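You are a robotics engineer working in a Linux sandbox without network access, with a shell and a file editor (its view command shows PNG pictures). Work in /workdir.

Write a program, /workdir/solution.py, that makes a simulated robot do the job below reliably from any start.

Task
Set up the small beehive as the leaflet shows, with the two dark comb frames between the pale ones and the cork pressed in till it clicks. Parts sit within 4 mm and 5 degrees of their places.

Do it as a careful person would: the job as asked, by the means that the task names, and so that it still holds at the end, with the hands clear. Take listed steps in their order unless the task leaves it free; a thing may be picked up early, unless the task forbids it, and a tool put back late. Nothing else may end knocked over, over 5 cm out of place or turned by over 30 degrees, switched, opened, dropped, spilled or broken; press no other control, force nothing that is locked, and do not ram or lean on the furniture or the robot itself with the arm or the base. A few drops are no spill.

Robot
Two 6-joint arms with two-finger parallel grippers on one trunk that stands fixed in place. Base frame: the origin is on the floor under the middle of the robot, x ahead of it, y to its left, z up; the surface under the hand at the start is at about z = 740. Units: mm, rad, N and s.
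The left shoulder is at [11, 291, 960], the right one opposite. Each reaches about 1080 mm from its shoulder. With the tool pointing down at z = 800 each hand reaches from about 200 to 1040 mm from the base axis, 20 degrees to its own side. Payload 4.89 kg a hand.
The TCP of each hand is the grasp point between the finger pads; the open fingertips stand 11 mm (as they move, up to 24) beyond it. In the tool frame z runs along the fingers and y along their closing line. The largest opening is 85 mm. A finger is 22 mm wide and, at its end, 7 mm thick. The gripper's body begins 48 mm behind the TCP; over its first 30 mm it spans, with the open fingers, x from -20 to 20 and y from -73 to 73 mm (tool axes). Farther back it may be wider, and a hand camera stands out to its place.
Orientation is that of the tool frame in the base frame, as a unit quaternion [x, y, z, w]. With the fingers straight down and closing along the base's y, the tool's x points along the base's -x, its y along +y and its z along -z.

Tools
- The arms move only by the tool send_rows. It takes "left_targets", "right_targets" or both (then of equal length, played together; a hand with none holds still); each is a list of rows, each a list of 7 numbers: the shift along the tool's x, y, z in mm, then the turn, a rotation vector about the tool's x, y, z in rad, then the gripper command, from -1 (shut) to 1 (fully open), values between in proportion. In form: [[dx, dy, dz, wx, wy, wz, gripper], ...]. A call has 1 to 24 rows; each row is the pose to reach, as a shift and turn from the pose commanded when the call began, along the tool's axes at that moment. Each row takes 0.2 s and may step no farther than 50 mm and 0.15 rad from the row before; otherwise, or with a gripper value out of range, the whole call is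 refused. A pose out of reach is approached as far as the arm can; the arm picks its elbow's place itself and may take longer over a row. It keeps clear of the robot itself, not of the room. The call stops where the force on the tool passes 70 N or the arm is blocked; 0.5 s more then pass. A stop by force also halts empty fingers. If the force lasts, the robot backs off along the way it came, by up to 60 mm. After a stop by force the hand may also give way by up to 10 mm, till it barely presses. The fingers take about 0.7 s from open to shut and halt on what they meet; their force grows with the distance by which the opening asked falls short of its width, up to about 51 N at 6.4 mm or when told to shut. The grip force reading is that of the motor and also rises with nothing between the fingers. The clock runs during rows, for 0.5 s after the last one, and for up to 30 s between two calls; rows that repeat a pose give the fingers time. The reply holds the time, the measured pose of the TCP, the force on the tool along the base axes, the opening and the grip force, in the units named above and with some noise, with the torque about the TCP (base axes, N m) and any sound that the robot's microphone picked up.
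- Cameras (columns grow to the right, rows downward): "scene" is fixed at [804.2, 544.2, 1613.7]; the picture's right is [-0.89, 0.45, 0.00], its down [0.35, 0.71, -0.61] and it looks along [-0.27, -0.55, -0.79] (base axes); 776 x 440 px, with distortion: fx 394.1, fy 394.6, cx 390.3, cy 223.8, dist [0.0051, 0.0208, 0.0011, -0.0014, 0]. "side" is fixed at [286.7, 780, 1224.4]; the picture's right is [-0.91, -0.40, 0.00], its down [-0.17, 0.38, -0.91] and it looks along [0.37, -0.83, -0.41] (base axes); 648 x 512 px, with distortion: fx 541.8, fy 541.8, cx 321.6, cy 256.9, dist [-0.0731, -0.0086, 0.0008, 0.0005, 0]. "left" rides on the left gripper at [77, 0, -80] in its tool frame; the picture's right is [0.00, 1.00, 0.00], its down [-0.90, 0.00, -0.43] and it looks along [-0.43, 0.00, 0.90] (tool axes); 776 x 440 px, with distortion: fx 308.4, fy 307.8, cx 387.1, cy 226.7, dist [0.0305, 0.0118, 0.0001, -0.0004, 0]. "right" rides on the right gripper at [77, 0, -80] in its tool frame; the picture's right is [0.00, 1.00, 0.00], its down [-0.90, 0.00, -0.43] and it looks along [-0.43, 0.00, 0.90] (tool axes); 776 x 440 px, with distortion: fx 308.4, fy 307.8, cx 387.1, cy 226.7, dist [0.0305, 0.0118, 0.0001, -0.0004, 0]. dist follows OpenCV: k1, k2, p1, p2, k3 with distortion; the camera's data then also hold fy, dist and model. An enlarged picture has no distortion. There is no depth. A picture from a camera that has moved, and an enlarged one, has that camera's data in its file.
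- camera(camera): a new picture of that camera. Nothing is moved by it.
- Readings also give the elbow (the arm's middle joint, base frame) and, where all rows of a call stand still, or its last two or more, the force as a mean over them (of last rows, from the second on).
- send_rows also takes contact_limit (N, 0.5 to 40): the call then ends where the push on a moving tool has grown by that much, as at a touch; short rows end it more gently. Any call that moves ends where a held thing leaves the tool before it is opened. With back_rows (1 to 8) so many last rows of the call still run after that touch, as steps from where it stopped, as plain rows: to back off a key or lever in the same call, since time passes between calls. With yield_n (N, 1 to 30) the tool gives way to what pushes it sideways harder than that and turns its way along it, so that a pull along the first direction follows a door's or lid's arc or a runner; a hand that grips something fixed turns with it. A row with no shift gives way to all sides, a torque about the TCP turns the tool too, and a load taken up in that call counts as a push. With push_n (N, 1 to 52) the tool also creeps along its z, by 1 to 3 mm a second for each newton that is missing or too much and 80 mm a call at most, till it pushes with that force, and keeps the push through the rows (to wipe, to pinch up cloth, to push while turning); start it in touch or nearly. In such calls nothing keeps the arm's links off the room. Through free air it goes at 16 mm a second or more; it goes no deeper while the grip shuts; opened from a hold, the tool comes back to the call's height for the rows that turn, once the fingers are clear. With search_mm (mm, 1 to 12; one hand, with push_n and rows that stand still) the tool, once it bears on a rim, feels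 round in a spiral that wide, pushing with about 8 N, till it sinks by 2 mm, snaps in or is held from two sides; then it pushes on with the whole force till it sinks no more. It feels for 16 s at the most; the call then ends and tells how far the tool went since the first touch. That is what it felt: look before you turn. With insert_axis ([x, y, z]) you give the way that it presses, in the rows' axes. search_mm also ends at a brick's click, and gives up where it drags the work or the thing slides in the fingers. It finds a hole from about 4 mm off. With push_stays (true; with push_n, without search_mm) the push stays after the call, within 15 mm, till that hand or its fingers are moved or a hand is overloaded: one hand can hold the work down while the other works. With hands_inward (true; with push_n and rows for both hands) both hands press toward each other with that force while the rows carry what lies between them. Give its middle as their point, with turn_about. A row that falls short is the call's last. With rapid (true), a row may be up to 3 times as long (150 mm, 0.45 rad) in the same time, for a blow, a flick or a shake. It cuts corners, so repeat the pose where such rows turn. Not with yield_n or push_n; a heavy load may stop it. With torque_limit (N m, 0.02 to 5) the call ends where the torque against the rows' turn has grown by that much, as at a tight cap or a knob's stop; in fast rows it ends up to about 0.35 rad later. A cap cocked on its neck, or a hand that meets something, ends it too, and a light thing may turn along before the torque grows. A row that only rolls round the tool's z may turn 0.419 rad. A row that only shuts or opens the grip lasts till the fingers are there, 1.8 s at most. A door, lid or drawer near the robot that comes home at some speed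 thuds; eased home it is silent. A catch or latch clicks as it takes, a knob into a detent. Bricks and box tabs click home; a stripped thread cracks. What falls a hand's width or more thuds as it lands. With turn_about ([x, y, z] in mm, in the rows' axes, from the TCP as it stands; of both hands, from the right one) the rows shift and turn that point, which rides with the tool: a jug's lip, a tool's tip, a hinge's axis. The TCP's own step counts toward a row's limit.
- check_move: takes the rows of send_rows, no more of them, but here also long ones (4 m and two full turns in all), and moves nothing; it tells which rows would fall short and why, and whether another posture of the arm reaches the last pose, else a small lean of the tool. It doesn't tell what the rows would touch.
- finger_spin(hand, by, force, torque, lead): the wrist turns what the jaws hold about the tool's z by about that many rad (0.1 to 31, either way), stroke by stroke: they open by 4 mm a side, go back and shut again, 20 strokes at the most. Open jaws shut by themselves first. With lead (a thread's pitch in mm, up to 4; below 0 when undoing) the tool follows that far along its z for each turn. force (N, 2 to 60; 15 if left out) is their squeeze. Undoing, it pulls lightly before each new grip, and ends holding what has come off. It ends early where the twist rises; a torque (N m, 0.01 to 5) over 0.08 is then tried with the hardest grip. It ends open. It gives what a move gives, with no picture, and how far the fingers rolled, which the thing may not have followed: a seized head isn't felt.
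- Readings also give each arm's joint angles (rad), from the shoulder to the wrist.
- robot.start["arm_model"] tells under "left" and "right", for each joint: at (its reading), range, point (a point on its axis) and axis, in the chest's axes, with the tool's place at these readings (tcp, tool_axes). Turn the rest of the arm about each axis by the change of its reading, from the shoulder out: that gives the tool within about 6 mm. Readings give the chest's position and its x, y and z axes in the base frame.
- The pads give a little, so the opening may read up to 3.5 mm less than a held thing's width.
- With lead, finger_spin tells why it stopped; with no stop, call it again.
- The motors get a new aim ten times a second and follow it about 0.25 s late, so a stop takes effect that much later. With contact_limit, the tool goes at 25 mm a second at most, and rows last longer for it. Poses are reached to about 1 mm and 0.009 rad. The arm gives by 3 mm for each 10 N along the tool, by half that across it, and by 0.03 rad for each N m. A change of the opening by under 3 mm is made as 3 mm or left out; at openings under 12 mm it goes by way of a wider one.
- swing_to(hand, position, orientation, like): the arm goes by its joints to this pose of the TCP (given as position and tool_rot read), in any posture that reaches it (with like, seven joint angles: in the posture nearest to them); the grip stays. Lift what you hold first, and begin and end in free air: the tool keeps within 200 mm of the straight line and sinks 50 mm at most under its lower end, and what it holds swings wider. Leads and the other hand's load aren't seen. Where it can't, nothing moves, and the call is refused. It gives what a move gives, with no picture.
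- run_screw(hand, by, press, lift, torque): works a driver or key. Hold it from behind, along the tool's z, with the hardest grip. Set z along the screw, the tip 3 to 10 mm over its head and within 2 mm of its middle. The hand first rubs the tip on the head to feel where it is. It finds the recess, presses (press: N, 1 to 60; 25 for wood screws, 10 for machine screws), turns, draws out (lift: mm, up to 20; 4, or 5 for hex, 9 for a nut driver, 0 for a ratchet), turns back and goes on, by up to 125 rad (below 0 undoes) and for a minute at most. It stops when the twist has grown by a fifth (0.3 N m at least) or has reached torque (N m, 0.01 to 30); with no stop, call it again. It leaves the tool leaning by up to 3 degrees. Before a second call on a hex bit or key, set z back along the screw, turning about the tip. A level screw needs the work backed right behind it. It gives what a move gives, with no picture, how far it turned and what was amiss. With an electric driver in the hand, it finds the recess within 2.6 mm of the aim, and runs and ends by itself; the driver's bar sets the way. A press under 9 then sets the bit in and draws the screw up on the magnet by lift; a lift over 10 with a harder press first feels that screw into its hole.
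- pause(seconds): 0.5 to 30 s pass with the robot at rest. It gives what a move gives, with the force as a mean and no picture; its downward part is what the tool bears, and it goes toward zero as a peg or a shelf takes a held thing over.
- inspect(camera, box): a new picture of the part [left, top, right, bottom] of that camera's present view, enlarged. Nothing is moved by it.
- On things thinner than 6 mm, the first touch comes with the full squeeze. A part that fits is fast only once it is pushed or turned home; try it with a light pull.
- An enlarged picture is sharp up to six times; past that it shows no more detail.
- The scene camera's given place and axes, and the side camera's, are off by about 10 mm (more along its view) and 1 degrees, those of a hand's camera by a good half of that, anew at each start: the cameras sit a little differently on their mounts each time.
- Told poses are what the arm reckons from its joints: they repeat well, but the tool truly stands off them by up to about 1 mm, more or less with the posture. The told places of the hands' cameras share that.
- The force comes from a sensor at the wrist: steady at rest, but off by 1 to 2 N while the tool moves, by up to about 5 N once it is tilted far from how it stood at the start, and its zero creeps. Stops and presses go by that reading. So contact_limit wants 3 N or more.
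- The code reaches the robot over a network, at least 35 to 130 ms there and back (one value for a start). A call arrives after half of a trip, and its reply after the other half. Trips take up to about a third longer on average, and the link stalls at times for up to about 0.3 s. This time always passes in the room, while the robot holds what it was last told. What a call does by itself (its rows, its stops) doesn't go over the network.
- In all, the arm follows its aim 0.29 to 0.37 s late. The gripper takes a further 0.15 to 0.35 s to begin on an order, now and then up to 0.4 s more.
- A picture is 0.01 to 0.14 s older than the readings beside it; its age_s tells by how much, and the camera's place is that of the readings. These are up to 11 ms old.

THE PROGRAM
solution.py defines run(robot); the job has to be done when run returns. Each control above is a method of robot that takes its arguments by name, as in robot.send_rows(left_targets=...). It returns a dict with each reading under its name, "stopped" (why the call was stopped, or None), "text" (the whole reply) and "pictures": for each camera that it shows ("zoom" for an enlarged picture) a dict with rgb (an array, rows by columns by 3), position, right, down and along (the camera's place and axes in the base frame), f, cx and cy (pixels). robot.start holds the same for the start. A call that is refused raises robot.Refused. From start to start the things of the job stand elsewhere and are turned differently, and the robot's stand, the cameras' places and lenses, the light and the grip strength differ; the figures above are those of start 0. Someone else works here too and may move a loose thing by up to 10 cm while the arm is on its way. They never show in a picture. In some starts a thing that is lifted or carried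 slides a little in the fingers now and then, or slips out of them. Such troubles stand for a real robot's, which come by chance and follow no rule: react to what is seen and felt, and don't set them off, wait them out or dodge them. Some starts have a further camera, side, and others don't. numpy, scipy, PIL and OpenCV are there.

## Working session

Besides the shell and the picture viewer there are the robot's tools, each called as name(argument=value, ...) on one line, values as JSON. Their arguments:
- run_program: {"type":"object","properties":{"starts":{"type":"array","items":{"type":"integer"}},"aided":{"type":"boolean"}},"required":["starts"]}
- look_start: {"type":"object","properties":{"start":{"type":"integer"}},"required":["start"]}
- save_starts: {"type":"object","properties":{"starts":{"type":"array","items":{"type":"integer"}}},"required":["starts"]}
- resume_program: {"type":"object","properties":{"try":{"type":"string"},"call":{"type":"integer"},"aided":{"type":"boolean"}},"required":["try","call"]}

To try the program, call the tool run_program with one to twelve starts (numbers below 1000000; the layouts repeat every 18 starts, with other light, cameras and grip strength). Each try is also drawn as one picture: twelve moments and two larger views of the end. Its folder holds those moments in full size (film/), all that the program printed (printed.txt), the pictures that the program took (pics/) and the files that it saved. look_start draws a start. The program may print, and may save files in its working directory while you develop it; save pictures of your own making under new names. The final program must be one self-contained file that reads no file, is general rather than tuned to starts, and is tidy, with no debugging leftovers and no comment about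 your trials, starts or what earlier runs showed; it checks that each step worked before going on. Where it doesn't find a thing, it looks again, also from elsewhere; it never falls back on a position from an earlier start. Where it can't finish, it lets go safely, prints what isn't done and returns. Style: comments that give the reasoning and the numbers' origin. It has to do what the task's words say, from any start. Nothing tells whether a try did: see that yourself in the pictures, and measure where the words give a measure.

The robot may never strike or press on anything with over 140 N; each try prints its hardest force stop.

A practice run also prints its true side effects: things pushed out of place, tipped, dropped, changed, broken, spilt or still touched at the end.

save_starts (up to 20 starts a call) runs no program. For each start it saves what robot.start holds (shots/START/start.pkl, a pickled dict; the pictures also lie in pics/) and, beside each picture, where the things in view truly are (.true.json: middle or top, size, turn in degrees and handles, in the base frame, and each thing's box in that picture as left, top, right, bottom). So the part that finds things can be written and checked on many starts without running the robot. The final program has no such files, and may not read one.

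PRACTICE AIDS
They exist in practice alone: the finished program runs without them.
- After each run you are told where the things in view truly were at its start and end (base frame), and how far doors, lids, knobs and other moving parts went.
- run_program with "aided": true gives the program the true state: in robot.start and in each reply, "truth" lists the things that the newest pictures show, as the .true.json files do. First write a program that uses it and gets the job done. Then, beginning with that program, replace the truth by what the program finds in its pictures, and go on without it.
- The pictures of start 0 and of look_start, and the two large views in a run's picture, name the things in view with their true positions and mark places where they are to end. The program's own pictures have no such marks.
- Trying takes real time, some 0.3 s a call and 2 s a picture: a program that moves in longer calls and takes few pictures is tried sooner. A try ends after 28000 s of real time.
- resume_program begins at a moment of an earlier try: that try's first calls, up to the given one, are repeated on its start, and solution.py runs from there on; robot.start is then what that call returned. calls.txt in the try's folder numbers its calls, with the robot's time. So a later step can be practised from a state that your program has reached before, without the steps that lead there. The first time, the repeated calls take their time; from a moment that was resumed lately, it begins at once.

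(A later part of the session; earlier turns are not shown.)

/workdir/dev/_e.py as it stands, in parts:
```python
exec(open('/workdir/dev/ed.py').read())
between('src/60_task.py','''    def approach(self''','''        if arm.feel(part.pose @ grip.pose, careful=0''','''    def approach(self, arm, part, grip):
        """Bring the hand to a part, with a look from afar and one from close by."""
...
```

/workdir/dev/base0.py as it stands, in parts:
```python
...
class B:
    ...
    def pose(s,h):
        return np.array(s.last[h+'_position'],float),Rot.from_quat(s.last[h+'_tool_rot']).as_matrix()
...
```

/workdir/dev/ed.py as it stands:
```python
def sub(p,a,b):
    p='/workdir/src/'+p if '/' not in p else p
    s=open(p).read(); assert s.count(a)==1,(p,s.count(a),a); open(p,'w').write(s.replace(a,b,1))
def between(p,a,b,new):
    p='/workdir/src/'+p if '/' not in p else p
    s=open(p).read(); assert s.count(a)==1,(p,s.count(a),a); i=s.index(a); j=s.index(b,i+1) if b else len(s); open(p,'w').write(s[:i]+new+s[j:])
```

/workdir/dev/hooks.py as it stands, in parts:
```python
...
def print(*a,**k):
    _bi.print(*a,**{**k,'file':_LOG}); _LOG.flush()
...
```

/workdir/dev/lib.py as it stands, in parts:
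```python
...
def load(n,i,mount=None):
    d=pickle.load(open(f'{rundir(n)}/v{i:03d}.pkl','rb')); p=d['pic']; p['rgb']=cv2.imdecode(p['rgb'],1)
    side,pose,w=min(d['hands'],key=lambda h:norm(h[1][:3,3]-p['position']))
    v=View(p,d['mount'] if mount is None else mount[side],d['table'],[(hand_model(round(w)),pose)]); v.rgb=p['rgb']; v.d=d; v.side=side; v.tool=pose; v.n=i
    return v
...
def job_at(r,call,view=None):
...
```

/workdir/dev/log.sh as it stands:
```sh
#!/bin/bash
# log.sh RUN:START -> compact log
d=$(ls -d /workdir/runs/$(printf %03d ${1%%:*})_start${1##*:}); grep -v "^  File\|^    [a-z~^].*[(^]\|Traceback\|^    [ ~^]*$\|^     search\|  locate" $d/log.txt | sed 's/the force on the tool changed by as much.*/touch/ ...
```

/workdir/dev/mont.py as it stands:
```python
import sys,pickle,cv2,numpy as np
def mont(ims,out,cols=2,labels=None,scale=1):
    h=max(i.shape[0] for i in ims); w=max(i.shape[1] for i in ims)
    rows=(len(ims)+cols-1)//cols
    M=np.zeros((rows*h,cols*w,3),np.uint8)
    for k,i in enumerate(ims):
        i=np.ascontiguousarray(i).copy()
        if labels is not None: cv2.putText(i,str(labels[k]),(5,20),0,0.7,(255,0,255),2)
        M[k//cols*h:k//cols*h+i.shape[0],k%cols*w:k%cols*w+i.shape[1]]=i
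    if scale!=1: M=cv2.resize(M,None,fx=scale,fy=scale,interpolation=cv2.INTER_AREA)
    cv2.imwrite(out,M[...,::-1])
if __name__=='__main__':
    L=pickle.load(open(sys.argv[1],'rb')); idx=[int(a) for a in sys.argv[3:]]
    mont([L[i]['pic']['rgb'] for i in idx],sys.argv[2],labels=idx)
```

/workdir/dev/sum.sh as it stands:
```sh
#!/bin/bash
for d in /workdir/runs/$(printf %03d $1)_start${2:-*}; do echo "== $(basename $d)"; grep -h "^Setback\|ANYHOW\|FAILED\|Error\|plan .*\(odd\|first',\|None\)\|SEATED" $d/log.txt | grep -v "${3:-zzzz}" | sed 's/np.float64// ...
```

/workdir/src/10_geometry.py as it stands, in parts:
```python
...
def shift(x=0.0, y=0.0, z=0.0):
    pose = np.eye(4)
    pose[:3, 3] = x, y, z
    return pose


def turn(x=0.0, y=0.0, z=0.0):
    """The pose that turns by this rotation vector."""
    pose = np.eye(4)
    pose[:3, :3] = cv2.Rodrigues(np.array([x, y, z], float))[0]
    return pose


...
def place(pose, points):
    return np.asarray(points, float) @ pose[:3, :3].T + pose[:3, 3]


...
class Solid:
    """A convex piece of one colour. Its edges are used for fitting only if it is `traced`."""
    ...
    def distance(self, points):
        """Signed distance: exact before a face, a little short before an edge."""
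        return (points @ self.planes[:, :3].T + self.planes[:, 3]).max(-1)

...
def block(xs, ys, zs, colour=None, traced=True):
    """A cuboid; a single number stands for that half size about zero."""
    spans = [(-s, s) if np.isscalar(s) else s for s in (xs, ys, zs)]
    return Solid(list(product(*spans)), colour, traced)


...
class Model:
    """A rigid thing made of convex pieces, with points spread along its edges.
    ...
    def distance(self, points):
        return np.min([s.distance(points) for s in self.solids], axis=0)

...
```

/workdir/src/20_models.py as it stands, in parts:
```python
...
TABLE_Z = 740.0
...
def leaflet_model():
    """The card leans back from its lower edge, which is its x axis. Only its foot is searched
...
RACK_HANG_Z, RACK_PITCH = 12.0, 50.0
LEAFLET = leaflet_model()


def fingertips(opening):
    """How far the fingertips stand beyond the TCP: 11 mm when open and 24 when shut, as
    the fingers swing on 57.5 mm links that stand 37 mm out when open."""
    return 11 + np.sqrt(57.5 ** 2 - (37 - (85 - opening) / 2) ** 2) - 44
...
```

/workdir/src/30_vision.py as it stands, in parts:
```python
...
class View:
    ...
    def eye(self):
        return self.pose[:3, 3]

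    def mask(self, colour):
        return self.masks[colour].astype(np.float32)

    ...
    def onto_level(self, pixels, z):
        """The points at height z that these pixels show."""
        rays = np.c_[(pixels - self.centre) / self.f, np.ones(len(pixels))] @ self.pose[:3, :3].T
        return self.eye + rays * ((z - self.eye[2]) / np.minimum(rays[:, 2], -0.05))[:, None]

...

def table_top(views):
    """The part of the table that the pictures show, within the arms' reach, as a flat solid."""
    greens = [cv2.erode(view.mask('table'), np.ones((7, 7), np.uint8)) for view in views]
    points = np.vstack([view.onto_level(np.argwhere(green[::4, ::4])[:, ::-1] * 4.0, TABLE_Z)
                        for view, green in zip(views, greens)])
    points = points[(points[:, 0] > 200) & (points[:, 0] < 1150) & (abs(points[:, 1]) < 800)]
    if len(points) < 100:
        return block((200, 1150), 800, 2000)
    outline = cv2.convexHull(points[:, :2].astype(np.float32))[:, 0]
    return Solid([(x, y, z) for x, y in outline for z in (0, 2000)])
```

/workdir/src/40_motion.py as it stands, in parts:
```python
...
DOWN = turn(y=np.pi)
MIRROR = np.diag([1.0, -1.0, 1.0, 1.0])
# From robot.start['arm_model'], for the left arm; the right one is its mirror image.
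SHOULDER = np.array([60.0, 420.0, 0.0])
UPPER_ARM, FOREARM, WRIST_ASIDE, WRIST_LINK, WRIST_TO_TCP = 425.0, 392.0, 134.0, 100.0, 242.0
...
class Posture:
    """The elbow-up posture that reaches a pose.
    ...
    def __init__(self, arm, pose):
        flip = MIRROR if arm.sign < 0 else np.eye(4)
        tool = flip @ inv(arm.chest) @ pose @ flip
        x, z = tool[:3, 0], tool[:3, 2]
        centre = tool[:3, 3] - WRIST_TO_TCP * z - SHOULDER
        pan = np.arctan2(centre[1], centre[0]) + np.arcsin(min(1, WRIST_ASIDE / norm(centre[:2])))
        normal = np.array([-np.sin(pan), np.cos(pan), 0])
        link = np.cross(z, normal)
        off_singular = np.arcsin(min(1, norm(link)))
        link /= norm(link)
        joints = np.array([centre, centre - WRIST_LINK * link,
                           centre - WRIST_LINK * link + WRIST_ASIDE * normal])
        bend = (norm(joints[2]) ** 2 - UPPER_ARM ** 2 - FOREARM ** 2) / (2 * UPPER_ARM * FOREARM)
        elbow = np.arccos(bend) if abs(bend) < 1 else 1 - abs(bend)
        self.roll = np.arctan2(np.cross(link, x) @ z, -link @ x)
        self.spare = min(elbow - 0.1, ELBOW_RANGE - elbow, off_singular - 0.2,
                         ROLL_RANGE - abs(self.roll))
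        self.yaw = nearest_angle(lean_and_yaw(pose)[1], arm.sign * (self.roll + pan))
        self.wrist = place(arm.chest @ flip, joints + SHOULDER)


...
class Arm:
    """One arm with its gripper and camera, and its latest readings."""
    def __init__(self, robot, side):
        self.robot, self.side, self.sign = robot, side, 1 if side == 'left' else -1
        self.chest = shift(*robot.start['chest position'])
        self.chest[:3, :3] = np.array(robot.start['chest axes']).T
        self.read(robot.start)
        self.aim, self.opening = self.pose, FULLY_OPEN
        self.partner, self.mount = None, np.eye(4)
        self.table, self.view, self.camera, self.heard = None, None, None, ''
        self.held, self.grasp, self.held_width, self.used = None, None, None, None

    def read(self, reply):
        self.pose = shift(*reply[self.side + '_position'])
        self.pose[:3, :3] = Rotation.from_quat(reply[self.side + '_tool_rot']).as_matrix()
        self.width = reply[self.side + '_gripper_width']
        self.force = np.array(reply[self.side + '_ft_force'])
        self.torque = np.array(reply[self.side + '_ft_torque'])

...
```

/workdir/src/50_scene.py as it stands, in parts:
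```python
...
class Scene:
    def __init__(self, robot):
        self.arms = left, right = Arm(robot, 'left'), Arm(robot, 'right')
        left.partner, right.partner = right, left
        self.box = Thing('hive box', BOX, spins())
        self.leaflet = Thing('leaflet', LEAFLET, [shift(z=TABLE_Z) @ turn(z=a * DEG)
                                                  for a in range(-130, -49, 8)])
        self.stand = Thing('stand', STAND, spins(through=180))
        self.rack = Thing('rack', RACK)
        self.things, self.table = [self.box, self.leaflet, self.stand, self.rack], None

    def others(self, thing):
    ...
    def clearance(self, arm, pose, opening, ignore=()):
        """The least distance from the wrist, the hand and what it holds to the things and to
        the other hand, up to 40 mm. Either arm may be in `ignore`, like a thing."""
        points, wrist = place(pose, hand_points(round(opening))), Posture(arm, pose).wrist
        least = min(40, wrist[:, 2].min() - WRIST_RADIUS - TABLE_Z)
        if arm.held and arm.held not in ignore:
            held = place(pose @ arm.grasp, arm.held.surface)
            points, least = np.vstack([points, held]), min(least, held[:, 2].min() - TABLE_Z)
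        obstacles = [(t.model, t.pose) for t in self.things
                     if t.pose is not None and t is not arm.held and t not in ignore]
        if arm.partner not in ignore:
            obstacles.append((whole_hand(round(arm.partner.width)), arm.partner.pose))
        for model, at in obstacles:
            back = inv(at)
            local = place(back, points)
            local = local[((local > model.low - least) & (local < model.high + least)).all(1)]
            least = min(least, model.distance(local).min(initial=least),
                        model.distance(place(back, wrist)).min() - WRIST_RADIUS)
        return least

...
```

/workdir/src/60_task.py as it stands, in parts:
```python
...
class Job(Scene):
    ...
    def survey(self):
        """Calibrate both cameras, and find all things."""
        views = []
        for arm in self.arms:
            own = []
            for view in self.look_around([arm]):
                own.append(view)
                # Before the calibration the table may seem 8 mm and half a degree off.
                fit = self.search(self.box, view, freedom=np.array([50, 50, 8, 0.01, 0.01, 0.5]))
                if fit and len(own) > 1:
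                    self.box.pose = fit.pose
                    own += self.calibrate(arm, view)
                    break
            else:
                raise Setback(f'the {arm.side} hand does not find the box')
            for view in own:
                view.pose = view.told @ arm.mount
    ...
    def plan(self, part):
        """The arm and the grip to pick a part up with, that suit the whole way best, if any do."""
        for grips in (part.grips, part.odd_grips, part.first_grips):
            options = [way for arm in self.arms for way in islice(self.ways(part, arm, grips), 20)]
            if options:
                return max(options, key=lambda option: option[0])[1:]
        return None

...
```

```bash
cd /workdir && dev/log.sh 34:7 200 | grep -n -B8 -A3 "fell short" | head -70; W=150 dev/sum.sh 34 '*' SEATED
```

```text
67-[49 t152] go left (397.9,56.3,950.9 h135.0 t127.3,-127.3)
68-   ANYHOW [17, 18, 19] q0.97 c0.93 a1.0 [342. -72. 761.] tilt 89 ('syrup feeder', array([-0.4, -1.3,  0.2]), 89)
69-[51 t155] fetch feeder
70-   plan feeder ('left', 'odd', '(6.1,0.0,104.0 h0.0 t-172.6,-0.0)', 12, 30, np.float64(0.55), 'lean', 56, 'room', 40)
71-[51 t155] close_in left feeder 
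72-[51 t155] approach left feeder 
73-[51 t155] go left (209.2,-131.5,829.8 h25.9 t142.4,67.7) 
74-     v20 FEEDER q0.97 n222 c0.97 moved 0.7mm 0.3deg (387.6,-51.2,760.0 h53.5 t55.9,-70.0)
75:Setback: the left arm fell short.
76-[55 t178] recover feeder
77-[59 t184] find_again feeder
78-[59 t184] go right (398.6,-199.0,1054.0 h-135.0 t127.3,127.3)
--
87-[71 t219] go left (398.1,56.6,950.8 h135.0 t127.3,-127.3)
88-   ANYHOW [24, 25, 26] q0.95 c0.92 a1.3 [342. -72. 761.] tilt 89 ('syrup feeder', array([-0.3, -1.3,  0.1]), 89)
89-[73 t222] fetch feeder
90-   plan feeder ('left', 'odd', '(-6.1,0.0,104.0 h180.0 t-172.6,0.0)', 12, 30, np.float64(0.55), 'lean', 56, 'room', 40)
91-[73 t222] close_in left feeder 
92-[73 t222] approach left feeder 
93-[73 t222] go left (209.0,-130.8,829.7 h25.7 t142.5,67.3) 
94-     v27 FEEDER q0.98 n225 c0.98 moved 0.9mm 0.3deg (387.9,-51.1,760.1 h-125.1 t56.6,-69.5)
95:Setback: the left arm fell short.
96-[77 t242] recover feeder
97-[81 t249] find_again feeder
98-[81 t249] go right (398.8,-198.9,1054.0 h-135.0 t127.3,127.3)
--
107-[93 t287] go left (397.8,56.5,951.4 h135.0 t127.3,-127.3)
108-   ANYHOW [31, 32, 33] q0.95 c0.92 a1.3 [342. -72. 761.] tilt 89 ('syrup feeder', array([-0.3, -1.4,  0. ]), 89)
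109-[95 t289] fetch feeder
110-   plan feeder ('left', 'odd', '(6.1,0.0,104.0 h0.0 t-172.6,-0.0)', 12, 30, np.float64(0.55), 'lean', 56, 'room', 40)
111-[95 t289] close_in left feeder 
112-[95 t289] approach left feeder 
113-[95 t289] go left (209.2,-131.6,829.6 h26.0 t142.2,67.9) 
114-     v34 FEEDER q0.99 n227 c0.99 moved 0.6mm 0.4deg (387.6,-51.5,760.2 h53.8 t56.0,-69.9)
115:Setback: the left arm fell short.
116-FAILED feeder
117-[103 t314] go left (450.0,660.0,1150.0 h120.0 t90.0,-155.9)
118-[104 t320] fetch gate
== 034_start10
Setback: TEST DROP feeder at [803. -71. 922.].
   ANYHOW [14, 15, 16] q0.98 c0.98 a0.0 [812. -60. 790.] tilt 0 ('syrup feeder', ([0.1, 0.5, 0.2]), 0)
   ANYHOW [17, 18, 19] q0.97 c0.96 a0.2 [812. -61. 790.] tilt 0 ('syrup feeder', ([0.1, 0.3, 0.4]), 0)
Setback: the feeder slipped out of the fingers.
   plan gate ('left', 'first', '(0.0,11.1,49.6 h90.0 t0.0,143.3)', 40, 58, (0.05), 'lean', 0, 'room', (8.6))
Setback: TEST DROP gate at [516. 115. 953.].
   ANYHOW [32, 33, 34] q0.45 c0.28 a2.2 [ 603. -182.  823.] tilt 85 ('foundation frame', ([-7.1, 33.1, 24.7]), 0)
   ANYHOW [35, 36, 37] q0.45 c0.26 a1.1 [ 600. -190.  816.] tilt 88 ('foundation frame', ([-10. ,  25.4,  17.8]), 0)
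   ANYHOW [32, 33, 34, 38, 39, 40] q0.38 c0.24 a0.3 [ 600. -188.  803.] tilt 53 ('foundation frame', ([-9.6, 26.7,  5.3]), 0)
   ANYHOW [41, 42, 43] q0.28 c0.14 a2.6 [552.  36. 763.] tilt 88 ('entrance gate', ([-1.4, -1.9, -0.3]), 90)
   ANYHOW [38, 39, 40, 44, 45, 46] q0.35 c0.13 a1.4 [ 605. -183.  806.] tilt 76 ('foundation frame', ([-5.3, 31.6,  8.4]), 0)
   ANYHOW [44, 45, 46, 47, 48, 49] q0.22 c0.11 a3.2 [619.  18. 773.] tilt 84 ('entrance gate', ([ 66.3, -19.9,   9.6]), 90)
   ANYHOW [47, 48, 49, 50, 51, 52] q0.86 c0.14 a5.4 [557.  48. 748.] tilt 92 ('entrance gate', ([  3.6,   9.5, -14.7]), 90)
   ANYHOW [53, 54, 55] q0.51 c0.10 a3.3 [487.  59. 766.] tilt 89 ('hive box', ([-58.7,  -1. , -36. ]), 0)
   ANYHOW [50, 51, 52, 56, 57, 58] q0.27 c0.13 a4.9 [605.   4. 793.] tilt 148 ('entrance gate', ([ 51.7, -34. ,  30. ]), 90)
Setback: the gate is not to be found.
   ANYHOW [59, 60, 61] q0.41 c0.24 a0.9 [ 603. -180.  823.] tilt 85 ('foundation frame', ([-7.5, 34.5, 24.5]), 0)
   ANYHOW [62, 63, 64] q0.39 c0.12 a5.8 [609.  49. 779.] tilt 141 ('entrance gate', ([55.6, 10.7, 16. ]), 90)
   ANYHOW [59, 60, 61, 65, 66, 67] q0.64 c0.32 a3.9 [ 602. -194.  812.] tilt 94 ('foundation frame', ([-7.5, 21.2, 14. ]), 0)
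   ANYHOW [68, 69, 70] q0.27 c0.16 a4.1 [577.  23. 797.] tilt 157 ('entrance gate', ([ 23.6, -14.8,  34.2]), 90)
   ANYHOW [65, 66, 67, 71, 72, 73] q0.86 c0.13 a8.8 [576.   5. 745.] tilt 91 ('entrance gate', ([ 23. , -33.4, -17.8]), 90)
   ANYHOW [71, 72, 73, 74, 75, 76] q0.44 c0.16 a6.3 [ 606. -199.  786.] tilt 91 ('foundation frame', ([ -3.5,  15.8, -12. ]), 0)
   ANYHOW [74, 75, 76, 77, 78, 79] q0.62 c0.12 a5.6 [620.  20. 746.] tilt 90 ('entrance gate', ([ 66.8, -18. , -16.8]), 90)
   ANYHOW [80, 81, 82] q0.56 c0.24 a0.9 [ 607. -189.  806.] tilt 91 ('foundation frame', ([-3.5, 26. ,  7.5]), 0)
   ANYHOW [77, 78, 79, 83, 84, 85] q0.14 c0.09 a6.0 [573.  41. 785.] tilt 135 ('entrance gate', ([19.6,  2.5, 21.5]), 90)
Setback: the gate is not to be found.
   ANYHOW [86, 87, 88] q0.56 c0.34 a0.8 [ 599. -193.  817.] tilt 83 ('foundation frame', ([-11.4,  22.1,  18.9]), 0)
   ANYHOW [89, 90, 91] q0.34 c0.21 a2.1 [553.  35. 766.] tilt 92 ('entrance gate', ([ 0.3, -2.7,  2.6]), 90)
   ANYHOW [86, 87, 88, 92, 93, 94] q0.30 c0.17 a1.5 [ 595. -191.  801.] tilt 48 ('foundation frame', ([-15.1,  23.9,   2.9]), 0)
   ANYHOW [92, 93, 94, 95, 96, 97] q0.29 c0.18 a1.2 [ 634. -181.  811.] tilt 20 ('foundation frame', ([23.5, 34.2, 13. ]), 0)
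   ANYHOW [95, 96, 97, 98, 99, 100] q0.64 c0.29 a9.4 [ 614. -200.  791.] tilt 97 ('foundation frame', ([ 3.6, 15. , -6.8]), 0)
   ANYHOW [98, 99, 100, 101, 102, 103] q0.77 c0.12 a5.3 [577.   3. 747.] tilt 91 ('entrance gate', ([ 23.8, -35. , -16.1]), 90)
   ANYHOW [104, 105, 106] q0.43 c0.22 a0.2 [ 580. -180.  811.] tilt 20 ('foundation frame', ([-30.2,  35.4,  13. ]), 0)
   ANYHOW [101, 102, 103, 107, 108, 109] q0.10 c0.06 a3.9 [635. -16. 829.] tilt 108 ('entrance gate', ([ 82.3, -54.3,  66.3]), 90)
Setback: the gate is not to be found.
FAILED gate
   plan crown board ('right', 'odd', '(5.2,-0.0,31.2 h0.0 t-177.3,-0.0)', 44, 62, (0.0), 'lean', 20, 'room', (28.8))
Setback: TEST DROP crown board at [ 428. -314.  891.].
   ANYHOW [112, 113, 114] q0.96 c0.96 a1.7 [ 428. -317.  751.] tilt 0 ('crown board', ([ 1. ,  0.1, -0.9]), 0)
   ANYHOW [115, 116, 117] q0.88 c0.67 a0.8 [ 427. -317.  752.] tilt 0 ('crown board', ([ 0.5,  0.1, -0.5]), 0)
   plan crown board ('right', 'odd', '(5.2,-0.0,31.2 h0.0 t-177.3,-0.0)', 44, 62, (0.0), 'lean', 20, 'room', (30.4))
Setback: TEST DROP cork at [ 621.  362. 1092.].
   ANYHOW [128, 129, 130] q0.13 c0.08 a0.0 [502. 144. 968.] tilt 111 ('crown board', ([-32.2,  88.3,  99.9]), 0)
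   ANYHOW [128, 129, 130, 131, 132, 133] q0.20 c0.18 a1.7 [519. 137. 956.] tilt 66 ('crown board', ([-15.4,  81.1,  88. ]), 0)
   ANYHOW [131, 132, 133, 134, 135, 136] q0.48 c0.38 a0.8 [860. 369. 936.] tilt 116 ('leaflet', ([22.1, 52.1, 63.3]), 0)
Setback: the left arm was stopped: stopped in row 15 (left hand): the arm was blocked (hand on something outside); the commanded pose is now the measu
   ANYHOW [137, 138, 139] q0.13 c0.08 a1.6 [505. 148. 969.] tilt 149 ('crown board', ([-29. ,  91.6, 100.9]), 0)
   ANYHOW [137, 138, 139, 140, 141, 142] q0.24 c0.22 a1.5 [522. 139. 958.] tilt 103 ('crown board', ([-12.2,  82.8,  90. ]), 0)
   ANYHOW [140, 141, 142, 143, 144, 145] q0.48 c0.38 a0.8 [817. 362. 861.] tilt 117 ('leaflet', ([-21.1,  45.5, -12.5]), 0)
   ANYHOW [146, 147, 148] q0.43 c0.42 a1.9 [856. 463. 938.] tilt 46 ('leaflet', ([ 17.6, 145.7,  65.2]), 0)
   ANYHOW [143, 144, 145, 149, 150, 151] q0.21 c0.20 a1.1 [524. 125. 986.] tilt 158 ('crown board', ([-10.5,  68.6, 118.1]), 0)
   ANYHOW [149, 150, 151, 152, 153, 154] q0.25 c0.23 a1.1 [522. 138. 982.] tilt 97 ('crown board', ([-11.9,  82.1, 113.9]), 0)
   ANYHOW [152, 153, 154, 155, 156, 157] q0.50 c0.49 a0.8 [862. 377. 938.] tilt 62 ('cork', ([248.3,  13.8, 185. ]), 0)
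Setback: the left arm was stopped: stopped in row 15 (left hand): the arm was blocked; the commanded pose is now the measured one.
   ANYHOW [158, 159, 160] q0.17 c0.11 a2.5 [500. 147. 965.] tilt 99 ('crown board', ([-34. ,  91.3,  96.9]), 0)
   ANYHOW [158, 159, 160, 161, 162, 163] q0.23 c0.19 a2.0 [518. 137. 957.] tilt 121 ('crown board', ([-15.7,  80.8,  88.5]), 0)
   ANYHOW [161, 162, 163, 164, 165, 166] q0.48 c0.41 a0.6 [861. 371. 932.] tilt 49 ('leaflet', ([23. , 54.4, 58.6]), 0)
Setback: the left arm was stopped: stopped in row 15 (left hand): the arm was blocked (hand on something outside); the commanded pose is now the measu
FAILED cork
Setback: TEST DROP roof at [ 531.  272. 1061.].
   ANYHOW [170, 171, 172] q0.92 c0.92 a0.1 [497. 362. 787.] tilt 0 ('hive roof', ([-1. ,  0.1,  0.5]), 0)
   ANYHOW [173, 174, 175] q0.89 c0.81 a0.2 [497. 362. 787.] tilt 0 ('hive roof', ([-0.6,  0.5,  1. ]), 0)
== 034_start11
Setback: TEST DROP feeder at [602. -12. 952.].
   ANYHOW [14, 15, 16] q0.99 c0.85 a5.5 [620.  44. 762.] tilt 90 ('syrup feeder', ([0.4, 0.1, 0.9]), 89)
   ANYHOW [17, 18, 19] q0.85 c0.80 a5.6 [622.  44. 762.] tilt 93 ('syrup feeder', ([1.7, 0. , 1.3]), 89)
   ANYHOW [14, 15, 16, 20, 21, 22] q0.89 c0.80 a4.9 [621.  44. 762.] tilt 93 ('syrup feeder', ([1.2, 0.3, 1.4]), 89)
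   ANYHOW [23, 24, 25] q0.86 c0.81 a5.7 [622.  44. 762.] tilt 93 ('syrup feeder', ([1.6, 0. , 1. ]), 89)
   ANYHOW [20, 21, 22, 26, 27, 28] q0.94 c0.94 a6.0 [621.  44. 762.] tilt 93 ('syrup feeder', ([ 1.4, -0.3,  1. ]), 89)
   ANYHOW [26, 27, 28, 29, 30, 31] q0.97 c0.87 a5.5 [621.  44. 763.] tilt 92 ('syrup feeder', ([ 1.3, -0. ,  1.9]), 89)
   ANYHOW [32, 33, 34] q0.74 c0.70 a5.3 [622.  44. 763.] tilt 90 ('syrup feeder', ([1.8, 0. , 1.6]), 89)
   ANYHOW [29, 30, 31, 35, 36, 37] q0.95 c0.83 a5.5 [621.  44. 763.] tilt 93 ('syrup feeder', ([ 1.4, -0.5,  2. ]), 89)
   ANYHOW [38, 39, 40] q0.87 c0.82 a5.9 [622.  44. 762.] tilt 93 ('syrup feeder', ([ 1.7, -0.3,  1. ]), 89)
   ANYHOW [35, 36, 37, 41, 42, 43] q0.72 c0.59 a4.2 [621.  44. 762.] tilt 93 ('syrup feeder', ([1.2, 0.1, 0.7]), 89)
   ANYHOW [44, 45, 46] q0.78 c0.74 a5.5 [622.  44. 762.] tilt 92 ('syrup feeder', ([ 1.9, -0.3,  1. ]), 89)
Setback: the feeder is not to be found.
   ANYHOW [47, 48, 49] q0.38 c0.36 a1.2 [611.  25. 794.] tilt 86 ('syrup feeder', ([ -9.4, -19. ,  33.3]), 89)
   ANYHOW [50, 51, 52] q0.51 c0.49 a2.1 [623.  27. 762.] tilt 89 ('syrup feeder', ([  3.1, -16.7,   1.1]), 89)
   plan feeder None
   plan feeder None
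   plan feeder None
   plan feeder None
   plan feeder None
   plan feeder None
Setback: no arm can take the feeder as it lies.
   ANYHOW [56, 57, 58] q0.99 c0.96 a0.8 [606.  38. 762.] tilt 89 ('syrup feeder', ([0.4, 0.4, 1.4]), 89)
   ANYHOW [59, 60, 61] q0.99 c0.88 a1.2 [607.  38. 762.] tilt 89 ('syrup feeder', ([0.7, 0.4, 0.7]), 89)
   plan feeder None
   plan feeder None
   plan feeder None
   plan feeder None
   plan feeder None
   plan gate ('left', 'first', '(0.0,11.1,41.6 h-90.0 t0.0,-143.3)', 40, 58, (0.0), 'lean', 0, 'room', (16.9))
Setback: the gate is not where it was.
   ANYHOW [77, 78, 79] q0.93 c0.78 a0.2 [ 815. -135.  752.] tilt 91 ('entrance gate', ([1.2, 0.1, 0.7]), 90)
   ANYHOW [80, 81, 82] q0.97 c0.97 a1.1 [ 814. -134.  751.] tilt 91 ('entrance gate', ([0.4, 0.6, 0.3]), 90)
   plan gate ('right', 'odd', '(2.8,-39.0,78.0 h90.0 t8.6,-123.1)', 22, 40, (0.48), 'lean', 10, 'room', 40)
Setback: TEST DROP gate at [ 814. -134.  973.].
   ANYHOW [86, 87, 88] q0.97 c0.97 a0.9 [ 785. -101.  752.] tilt 91 ('entrance gate', ([0.2, 0.4, 0.6]), 90)
   ANYHOW [89, 90, 91] q0.91 c0.91 a0.6 [ 785. -101.  751.] tilt 91 ('entrance gate', ([0.1, 0.2, 0.5]), 90)
   plan gate ('left', 'odd', '(0.0,-36.5,88.1 h90.0 t-0.0,-155.9)', 22, 28, (0.22), 'lean', 31, 'room', (7.7))
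Setback: no clear way for the left arm.
Setback: no clear way for the left arm.
FAILED gate
Setback: TEST DROP crown board at [ 454. -252.  930.].
   ANYHOW [98, 99, 100] q1.00 c1.00 a0.0 [ 423. -321.  756.] tilt 3 ('crown board', ([ 0.8, -0.1,  0.4]), 2)
   ANYHOW [101, 102, 103] q0.93 c0.76 a0.9 [ 423. -321.  756.] tilt 2 ('crown board', ([ 0.8,  0.1, -0.4]), 2)
Setback: TEST DROP cork at [567. 175. 931.].
   ANYHOW [114, 115, 116] q0.95 c0.77 a1.4 [539.  28. 759.] tilt 68 ('cork', ([0.6, 1.3, 2.5]), 69)
   ANYHOW [117, 118, 119] q0.88 c0.71 a1.0 [539.  28. 757.] tilt 68 ('cork', ([0.8, 0.9, 1. ]), 69)
   plan cork None
   plan cork None
   plan cork ('left', 'odd', '(-8.1,14.1,24.9 h-60.0 t73.7,-127.7)', 34, 52, (0.0), 'lean', 22, 'room', (26.0))
   plan cork ('left', 'odd', '(-8.1,14.1,24.9 h-60.0 t73.7,-127.7)', 34, 52, (0.0), 'lean', 22, 'room', (25.7))
Setback: the cork does not sit in the fingers as it did.
   ANYHOW [127, 128, 129] q0.99 c0.99 a0.6 [603.  18. 757.] tilt 69 ('cork', ([ 0.6, -0. ,  0.7]), 69)
   ANYHOW [130, 131, 132] q0.98 c0.98 a0.7 [603.  18. 757.] tilt 69 ('cork', ([0.7, 0.1, 0.8]), 69)
   plan cork ('right', 'odd', '(11.5,11.5,24.9 h-135.0 t-104.3,-104.3)', 34, 52, (0.0), 'lean', 7, 'room', (15.7))
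Setback: the cork does not sit in the fingers as it did.
   ANYHOW [138, 139, 140] q0.96 c0.96 a1.0 [603.  17. 757.] tilt 68 ('cork', ([0.5, 1. , 1.1]), 69)
   ANYHOW [141, 142, 143] q0.95 c0.95 a1.2 [602.  17. 757.] tilt 70 ('cork', ([0.5, 1.1, 1.2]), 69)
   plan cork ('right', 'odd', '(-15.7,-4.2,24.9 h15.0 t142.4,38.2)', 34, 52, (0.0), 'lean', 4, 'room', (15.1))
Setback: the right arm was stopped: stopped in row 3 (right hand): the force on the tool passed its limit at 108 N (the readings are from after the st
FAILED cork
Setback: TEST DROP roof at [503.  39. 961.].
   ANYHOW [153, 154, 155] q0.93 c0.89 a2.5 [518.  77. 787.] tilt 0 ('hive roof', ([0.4, 0.4, 1.1]), 0)
   ANYHOW [156, 157, 158] q0.90 c0.83 a2.2 [518.  78. 787.] tilt 0 ('hive roof', ([0.5, 0.7, 1. ]), 0)
== 034_start16
Setback: TEST DROP feeder at [ 618. -116.  974.].
   ANYHOW [14, 15, 16] q0.54 c0.54 a0.8 [632. -62. 816.] tilt 89 ('syrup feeder', ([-1.5, -0.4,  0.7]), 89)
   ANYHOW [17, 18, 19] q0.60 c0.59 a0.6 [633. -62. 816.] tilt 89 ('syrup feeder', ([-1.3, -0.5,  0.6]), 89)
   plan feeder ('left', 'first', '(0.0,-63.2,50.0 h0.0 t-69.3,-69.3)', 43, 61, (0.0), 'lean', 1, 'room', (10.9))
   plan gate ('right', 'first', '(0.0,11.1,41.6 h-90.0 t0.0,-143.3)', 40, 58, (0.0), 'lean', 0, 'room', 40)
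Setback: TEST DROP gate at [835. -56. 895.].
   ANYHOW [34, 35, 36] q0.96 c0.96 a0.5 [ 823. -100.  752.] tilt 91 ('entrance gate', ([-0. , -0.4,  0.6]), 90)
   ANYHOW [37, 38, 39] q0.90 c0.88 a0.2 [ 823. -100.  752.] tilt 90 ('entrance gate', ([-0.4,  0.5,  0.9]), 90)
   plan gate None
   plan gate None
   plan gate None
   plan gate None
   plan gate None
   plan gate ('right', 'odd', '(-2.4,-33.8,86.5 h-90.0 t6.0,149.8)', 22, 40, (0.4), 'lean', 31, 'room', (7.1))
   plan gate ('right', 'odd', '(-2.4,-33.8,86.5 h-90.0 t6.0,149.8)', 22, 40, (0.4), 'lean', 31, 'room', (7.3))
Setback: the gate catches 41 mm above its seat.
   plan gate ('right', 'odd', '(-2.4,-33.8,86.5 h-90.0 t6.0,149.8)', 22, 40, (0.4), 'lean', 32, 'room', (4.7))
Setback: the gate catches 18 mm above its seat.
   plan gate ('right', 'odd', '(-2.4,-33.8,86.5 h-90.0 t6.0,149.8)', 22, 40, (0.4), 'lean', 32, 'room', (4.8))
Setback: the gate is not where it was.
FAILED gate
Setback: TEST DROP crown board at [629. -94. 911.].
   ANYHOW [77, 78, 79] q0.93 c0.89 a0.5 [ 626. -147.  877.] tilt 0 ('crown board', ([-0.2, -0.1,  0.5]), 0)
   ANYHOW [80, 81, 82] q0.89 c0.89 a0.3 [ 626. -146.  876.] tilt 0 ('crown board', ([0. , 0.5, 0.3]), 0)
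Setback: TEST DROP cork at [707. 327. 819.].
   ANYHOW [92, 93, 94] q0.99 c0.99 a0.9 [700. 323. 753.] tilt 6 ('cork', ([ 0.5, -0.5,  0.2]), 0)
   ANYHOW [95, 96, 97] q0.95 c0.95 a1.0 [700. 324. 753.] tilt 5 ('cork', ([ 0.4, -0. ,  0.1]), 0)
Setback: TEST DROP roof at [ 534.   21. 1000.].
   ANYHOW [108, 109, 110] q0.90 c0.82 a0.0 [508.  -3. 835.] tilt 47 ('hive roof', ([ 0.1, -0.4,  0.5]), 47)
   ANYHOW [111, 112, 113] q0.78 c0.73 a0.0 [508.  -3. 835.] tilt 47 ('hive roof', ([-0.5, -0.3,  0. ]), 47)
== 034_start7
Setback: TEST DROP feeder at [418. -41. 949.].
   ANYHOW [14, 15, 16] q0.79 c0.79 a1.0 [341. -71. 761.] tilt 89 ('syrup feeder', ([-0.6,  0.1, -0.1]), 89)
   ANYHOW [17, 18, 19] q0.97 c0.93 a1.0 [342. -72. 761.] tilt 89 ('syrup feeder', ([-0.4, -1.3,  0.2]), 89)
   plan feeder ('left', 'odd', '(6.1,0.0,104.0 h0.0 t-172.6,-0.0)', 12, 30, (0.55), 'lean', 56, 'room', 40)
Setback: the left arm fell short.
   ANYHOW [21, 22, 23] q0.81 c0.81 a0.9 [342. -71. 761.] tilt 89 ('syrup feeder', ([-0.5,  0.3, -0.2]), 89)
   ANYHOW [24, 25, 26] q0.95 c0.92 a1.3 [342. -72. 761.] tilt 89 ('syrup feeder', ([-0.3, -1.3,  0.1]), 89)
   plan feeder ('left', 'odd', '(-6.1,0.0,104.0 h180.0 t-172.6,0.0)', 12, 30, (0.55), 'lean', 56, 'room', 40)
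Setback: the left arm fell short.
   ANYHOW [28, 29, 30] q0.82 c0.82 a0.5 [341. -71. 761.] tilt 89 ('syrup feeder', ([-0.7,  0.2,  0.4]), 89)
   ANYHOW [31, 32, 33] q0.95 c0.92 a1.3 [342. -72. 761.] tilt 89 ('syrup feeder', ([-0.3, -1.4,  0. ]), 89)
   plan feeder ('left', 'odd', '(6.1,0.0,104.0 h0.0 t-172.6,-0.0)', 12, 30, (0.55), 'lean', 56, 'room', 40)
Setback: the left arm fell short.
FAILED feeder
   plan gate ('left', 'first', '(0.0,11.1,49.6 h90.0 t0.0,143.3)', 40, 58, (0.05), 'lean', 0, 'room', (13.1))
Setback: TEST DROP gate at [497.  63. 959.].
   ANYHOW [38, 39, 40] q1.00 c1.00 a0.6 [438. -33. 745.] tilt 76 ('entrance gate', ([-0.4, -1.6,  0.9]), 75)
   ANYHOW [41, 42, 43] q0.92 c0.89 a0.9 [437. -30. 744.] tilt 75 ('entrance gate', ([-0.7,  0.8, -0. ]), 75)
   plan gate ('left', 'first', '(0.0,14.0,50.4 h-90.0 t0.0,-143.3)', 40, 58, (0.12), 'lean', 1, 'room', (8.5))
Setback: TEST DROP crown board at [ 554. -191.  912.].
   ANYHOW [57, 58, 59] q0.96 c0.92 a0.1 [ 460. -206.  813.] tilt 30 ('crown board', ([-0.6,  0.3,  0.3]), 30)
   ANYHOW [60, 61, 62] q0.99 c0.92 a0.1 [ 461. -206.  813.] tilt 30 ('crown board', ([-0.5,  0.5,  0.1]), 30)
Setback: TEST DROP cork at [702. 353. 891.].
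   ANYHOW [75, 76, 77] q0.94 c0.94 a0.8 [704. 392. 753.] tilt 7 ('cork', ([ 1.1, -1.7,  0.3]), 0)
   ANYHOW [78, 79, 80] q0.90 c0.90 a1.1 [704. 393. 753.] tilt 5 ('cork', ([ 0.9, -1. ,  0.1]), 0)
Setback: TEST DROP roof at [562. 237. 882.].
   ANYHOW [91, 92, 93] q0.94 c0.94 a0.5 [543. 246. 807.] tilt 9 ('hive roof', ([-0.4, -1.3,  0.7]), 9)
   ANYHOW [94, 95, 96] q0.91 c0.86 a0.7 [543. 246. 807.] tilt 9 ('hive roof', ([-0.4, -0.9,  0.7]), 9)
```

```bash
cd /workdir && ls runs/034_start7 | grep -v "^v[0-9]\|state" ; sed -n 50,58p runs/034_start7/calls.txt | cut -c1-420; cat > /tmp/a.py <<'E'
exec(open('/workdir/dev/lib.py').read())
J=job_at('34:7',51); p=J.feeder
arm,g=J.plan(p)
for back in (110,35,0):
    T=p.pose@g.pose@shift(z=-back); P=Posture(arm,T); print(back,T[:3,3],'z',T[:3,2],'spare',P.spare,'roll',P.roll,'\n',P.wrist)
v=load('34:7',20); print(v.tool)
E
python3 /tmp/a.py
```

```text
calls.txt
film.png
log.txt
printed.txt
solution.py
50 154.9 s send_rows
51 155.1 s inspect
52 172.2 s send_rows
53 175.7 s send_rows
54 175.8 s inspect
55 177.5 s send_rows
56 179.2 s send_rows
57 181.2 s send_rows
58 182.9 s send_rows
110 [ 209.2  -131.5   829.81] z [ 0.76  0.34 -0.56] spare 0.44144023643534774 roll -1.110398354669658 
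 [[  25.85 -212.77  965.24]
 [  11.06 -120.42 1000.63]
 [ 143.37  -99.22 1000.63]]
35 [ 266.03 -106.31  787.84] z [ 0.76  0.34 -0.56] spare 0.4121433257733012 roll -1.274180619149804 
 [[  82.68 -187.58  923.27]
 [  57.72  -93.45  945.97]
 [ 187.24  -59.1   945.97]]
0 [292.55 -94.56 768.25] z [ 0.76  0.34 -0.56] spare 0.4026862656651528 roll -1.3582618403819806 
 [[ 109.19 -175.83  903.68]
 [  79.26  -81.75  919.61]
 [ 206.95  -41.12  919.61]]
[[   0.5     0.42    0.76  209.4 ]
 [   0.25   -0.91    0.34 -131.5 ]
 [   0.83    0.02   -0.56  830.1 ]
 [   0.      0.      0.      1.  ]]
```

```bash
cd /workdir && cp -r src dev/src_bak34 && cat > /tmp/e.py <<'E'
exec(open('/workdir/dev/ed.py').read())
sub('20_models.py',"""LEAFLET = leaflet_model()
""","""LEAFLET = leaflet_model()
# The wall at the table's far edge (x = 0), with the shelf that a raised wrist could meet.
WALL = Model([block((0, 100), 2000, 2500), block((-190, 0), 2000, (1410, 2500))], 10)
# The trunk and the other arm's shoulder, as the left arm has them about the chest.
TRUNK = Model([block((-200, 100), (-520, 300), (-960, 140))], 10)
""")
sub('40_motion.py',"""        flip = MIRROR if arm.sign < 0 else np.eye(4)
        tool = flip @ inv(arm.chest) @ pose @ flip
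""","""        tool = inv(arm.chest) @ pose
""")
sub('40_motion.py',"place(arm.chest @ flip, joints + SHOULDER)","place(arm.chest, joints + SHOULDER)")
sub('40_motion.py',"""        self.chest[:3, :3] = np.array(robot.start['chest axes']).T
""","""        self.chest[:3, :3] = np.array(robot.start['chest axes']).T * [1, self.sign, 1]
""")
sub('40_motion.py',"""MIRROR = np.diag([1.0, -1.0, 1.0, 1.0])
# From robot.start['arm_model'], for the left arm; the right one is its mirror image.
""","""# From robot.start['arm_model'], for the left arm; the right one has the chest's axes mirrored.
""")
sub('50_scene.py',"""        obstacles = [(t.model, t.pose) for t in self.things
                     if t.pose is not None and t is not arm.held and t not in ignore]
""","""        obstacles = [(t.model, t.pose) for t in self.things
                     if t.pose is not None and t is not arm.held and t not in ignore]
        obstacles += [(TRUNK, arm.chest), (WALL, shift(self.table.corners[:, 0].max()))]
""")
sub('50_scene.py',"""        self.things, self.table = [self.box, self.leaflet, self.stand, self.rack], None
""","""        self.things, self.table = [self.box, self.leaflet, self.stand, self.rack], WORKSPACE
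""")
sub('50_scene.py',"""to the things and to
        the other hand, up to 40 mm.""","""to the things, the room
        and the other hand, up to 40 mm.""")
between('30_vision.py','def table_top(views):',None,'''WORKSPACE = block((200, 1150), 800, (0, 2000))


def table_top(views):
    """The part of the table that the pictures show, within the arms' reach, as an upright prism."""
    greens = [cv2.erode(view.mask('table'), np.ones((7, 7), np.uint8)) for view in views]
    points = np.vstack([view.onto_level(np.argwhere(green[::4, ::4])[:, ::-1] * 4.0, TABLE_Z)
                        for view, green in zip(views, greens)])
    points = points[WORKSPACE.distance(points) < 0]
    if len(points) < 100:
        return WORKSPACE
    outline = cv2.convexHull(points[:, :2].astype(np.float32))[:, 0]
    return Solid([(x, y, z) for x, y in outline for z in (0, 2000)])


''')
sub('60_task.py',"""                own.append(view)
""","""                own.append(view)
                self.table = table_top(views + own)
""")
E
python3 /tmp/e.py; grep -n "MIRROR\|\.chest" src/*.py; cat > /tmp/a.py <<'E'
exec(open('/workdir/dev/lib.py').read())
import types
old={}
for f in sorted(glob.glob('/workdir/dev/src_bak34/*.py')): exec(open(f).read(),old)
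rng=np.random.default_rng(0)
for side in ('left','right'):
    a=Arm(FakeRobot,side); b=old['Arm'](FakeRobot,side); w=0
    for k in range(300):
        T=shift(*rng.uniform([300,-600,760],[1000,600,1200]))@turn(*rng.normal(size=2)*.5)@turn(z=rng.uniform(-3,3))@DOWN
        p,q=Posture(a,T),old['Posture'](b,T)
        w=max(w,abs(p.spare-q.spare),abs(p.yaw-q.yaw),abs(p.roll-q.roll),abs(p.wrist-q.wrist).max())
    print(side,w)
for d in sorted(glob.glob('runs/0[23][0-9]_start*')):
    r=d[5:8]+':'+d[14:]
    try: vs=[load(r,i,{'left':np.eye(4),'right':np.eye(4)}) for i in range(2)]; S=pickle.load(open(sorted(glob.glob(d+'/state*.pkl'))[0],'rb'))
    except Exception: continue
    if S.get('table') is None or vs[0].d['call']>10: continue
    print(r,[table_top(vs[:k]).corners[:,0].max().round() - S['table'][:,0].max().round() for k in (1,2)],end='; ')
E
python3 /tmp/a.py | sed 's/np.float64//g'
```

```text
src/40_motion.py:43:        tool = inv(arm.chest) @ pose
src/40_motion.py:59:        self.wrist = place(arm.chest, joints + SHOULDER)
src/40_motion.py:87:        self.chest = shift(*robot.start['chest position'])
src/40_motion.py:88:        self.chest[:3, :3] = np.array(robot.start['chest axes']).T * [1, self.sign, 1]
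src/50_scene.py:229:        obstacles += [(TRUNK, arm.chest), (WALL, shift(self.table.corners[:, 0].max()))]
left 0
right 0
020:31 [(3.0), (3.0)]; 020:33 [(14.0), (14.0)]; 020:34 [(-16.0), (-16.0)]; 020:35 [(-4.0), (-4.0)]; 022:1 [(14.0), (14.0)]; 022:15 [(-1.0), (-1.0)]; 022:5 [(-2.0), (-2.0)]; 025:100 [(3.0), (3.0)]; 025:101 [(-2.0), (-2.0)]; 025:102 [(-34.0), (-33.0)]; 025:103 [(-6.0), (-6.0)]; 028:104 [(7.0), (9.0)]; 028:105 [(12.0), (12.0)]; 028:106 [(6.0), (6.0)]; 028:107 [(-4.0), (-4.0)]; 029:2 [(-6.0), (-6.0)]; 029:3 [(-5.0), (-5.0)]; 029:4 [(0.0), (0.0)]; 029:6 [(-11.0), (-11.0)]; 033:108 [(7.0), (7.0)]; 033:109 [(-22.0), (-22.0)]; 033:110 [(-9.0), (-1.0)]; 033:111 [(17.0), (17.0)]; 034:10 [(-5.0), (-5.0)]; 034:11 [(-14.0), (-14.0)]; 034:16 [(-4.0), (-3.0)]; 034:7 [(6.0), (6.0)]; 
```

```bash
cd /workdir && cat dev/t_hunt.py | head -50; cat dev/mk_cases.py | head -40
```

```text
exec(open('/workdir/dev/lib.py').read())
J=Job(FakeRobot); T={t.name:t for t in J.things}
CASES=pickle.load(open('/workdir/dev/cases.pkl','rb'))
def case(k):
    run,name,idx,c,tilt=CASES[k]
    vs=[load(run,i) for i in idx]; P=vs[-1].d['poses']
    known=[(T[n].model,p) for n,p in P.items() if p is not None and n!=name]
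    return vs,name,T[name].fallen_model,known,table_top(vs),c,tilt
def crop(im,v,c,r=110,size=310):
    u=v.project(c).astype(int).clip((r,r),(776-r,440-r)); return cv2.resize(im[u[1]-r:u[1]+r,u[0]-r:u[0]+r],(size,size))
def one(k):
    cv2.setNumThreads(1)
    vs,name,m,known,table,c,tilt=case(k)
    t0=time.time(); f,amiss=fit_anyhow(vs,m,known,table); f.note=f'a{amiss:.1f}'
    if f is None: return k,False,f'{k} {CASES[k][0]} {name} None',crop(vs[0].rgb,vs[0],c)
    mid=place(f.pose,m.middle); tl=np.arccos(f.pose[2,2].clip(-1,1))/DEG
    ok=norm(mid-c)<4 and abs(tl-tilt)<5
    v=max(f.edges,key=lambda e:len(e.pixels)).view
    return k,ok,f'{k} {CASES[k][0]} {name} {time.time()-t0:.0f}s q{f.quality:.2f} c{f.cover:.2f} {getattr(f,"note","")} err {(mid-c).round(1)} tilt {tl:.0f}/{tilt} {"" if ok else "<<<"}',crop(overlay(v,v.rgb,[(m,f.pose)],[f]),v,mid)
if __name__=='__main__':
    import multiprocessing as mp,os
    ks=[int(a) for a in sys.argv[1:]] or range(len(CASES))
    with mp.get_context('fork').Pool(2) as p: R=p.map(one,ks,1)
    for r in R:
        if os.environ.get('ALL') or len(sys.argv)>1 or not r[1]: print(r[2])
    print('ok',sum(r[1] for r in R),'of',len(R))
    R=[r for r in R if len(sys.argv)>1 or not r[1]][:20]
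    if R: mont([r[3] for r in R],'/workdir/pics/a.png',5,labels=[r[0] for r in R])
exec(open('/workdir/dev/lib.py').read())
import re,os
J=Job(FakeRobot); T={t.name:t for t in J.things}
KIND={'pale':'foundation frame','dark':'comb frame','feeder':'syrup feeder','gate':'entrance gate','board':'crown board','cork':'cork','roof':'hive roof'}
def kind(n): return next(v for k,v in KIND.items() if k in n)
raw=[('18:0','first pale frame',(17,18,19)),('18:0','feeder',(29,30,31)),('18:0','cork',(35,36,37)),('18:4','first pale frame',(14,15,16)),('18:4','feeder',(26,27,28)),('18:4','cork',(32,33,34)),('18:8','crown board',(56,57,58)),
('18:15','first pale frame',(26,27,28)),('18:15','first dark frame',(32,33,34)),('18:15','feeder',(38,39,40)),('18:15','cork',(44,45,46)),('18:15','gate',(38,39,40)),('14:14','first dark frame',(48,49,50)),('16:28','first pale frame',(15,16,17))]
for d in sorted(glob.glob('/workdir/runs/0*_start*')):
    r=int(os.path.basename(d)[:3]); s=d.split('start')[1]
    if r<19 or not os.path.exists(d+'/log.txt'): continue
    name=None
    for l in open(d+'/log.txt'):
        m=re.match(r'\[\d+ t\d+\] locate_anyhow (.*?) *$',l)
        if m: name=m[1]
        m=re.match(r'   ANYHOW \[(.*?)\]',l)
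        if m:
            idx=tuple(int(x) for x in m[1].split(','))
            if len(idx)==3: raw.append((f'{r}:{s}',name,idx))
out=[];cnt={}
for run,name,idx in raw:
    ds=[pickle.load(open(f'{rundir(run)}/v{i:03d}.pkl','rb')) for i in idx]; P=ds[-1]['poses']
    if run=='14:14': name=[n for n in P if P[n] is None][0]
    mids=[place(p,T[n].model.middle) for n,p in P.items() if p is not None and n!=name and n in T and any(k in n for k in KIND) and kind(n)==kind(name)]
    tr=[t for d in ds for t in d['truth'] if t['name']==kind(name) and all(norm(m-t['centre'])>18 for m in mids)]
    if not tr: continue
    t=tr[-1]; c=np.array(t['centre'])
    vs=[load(run,i) for i in idx]
    n=sum(bool(((v.project(c)>30)&(v.project(c)<v.size-30)).all()) for v in vs)
    key=(run,name,tuple((c/8).round()))
    if n<3 or cnt.get(key,0)>=2: continue
    cnt[key]=cnt.get(key,0)+1
    out.append((run,name,idx,c,t.get('tilt',0))); print(len(out)-1,out[-1])
pickle.dump(out,open('/workdir/dev/cases.pkl','wb'))
```

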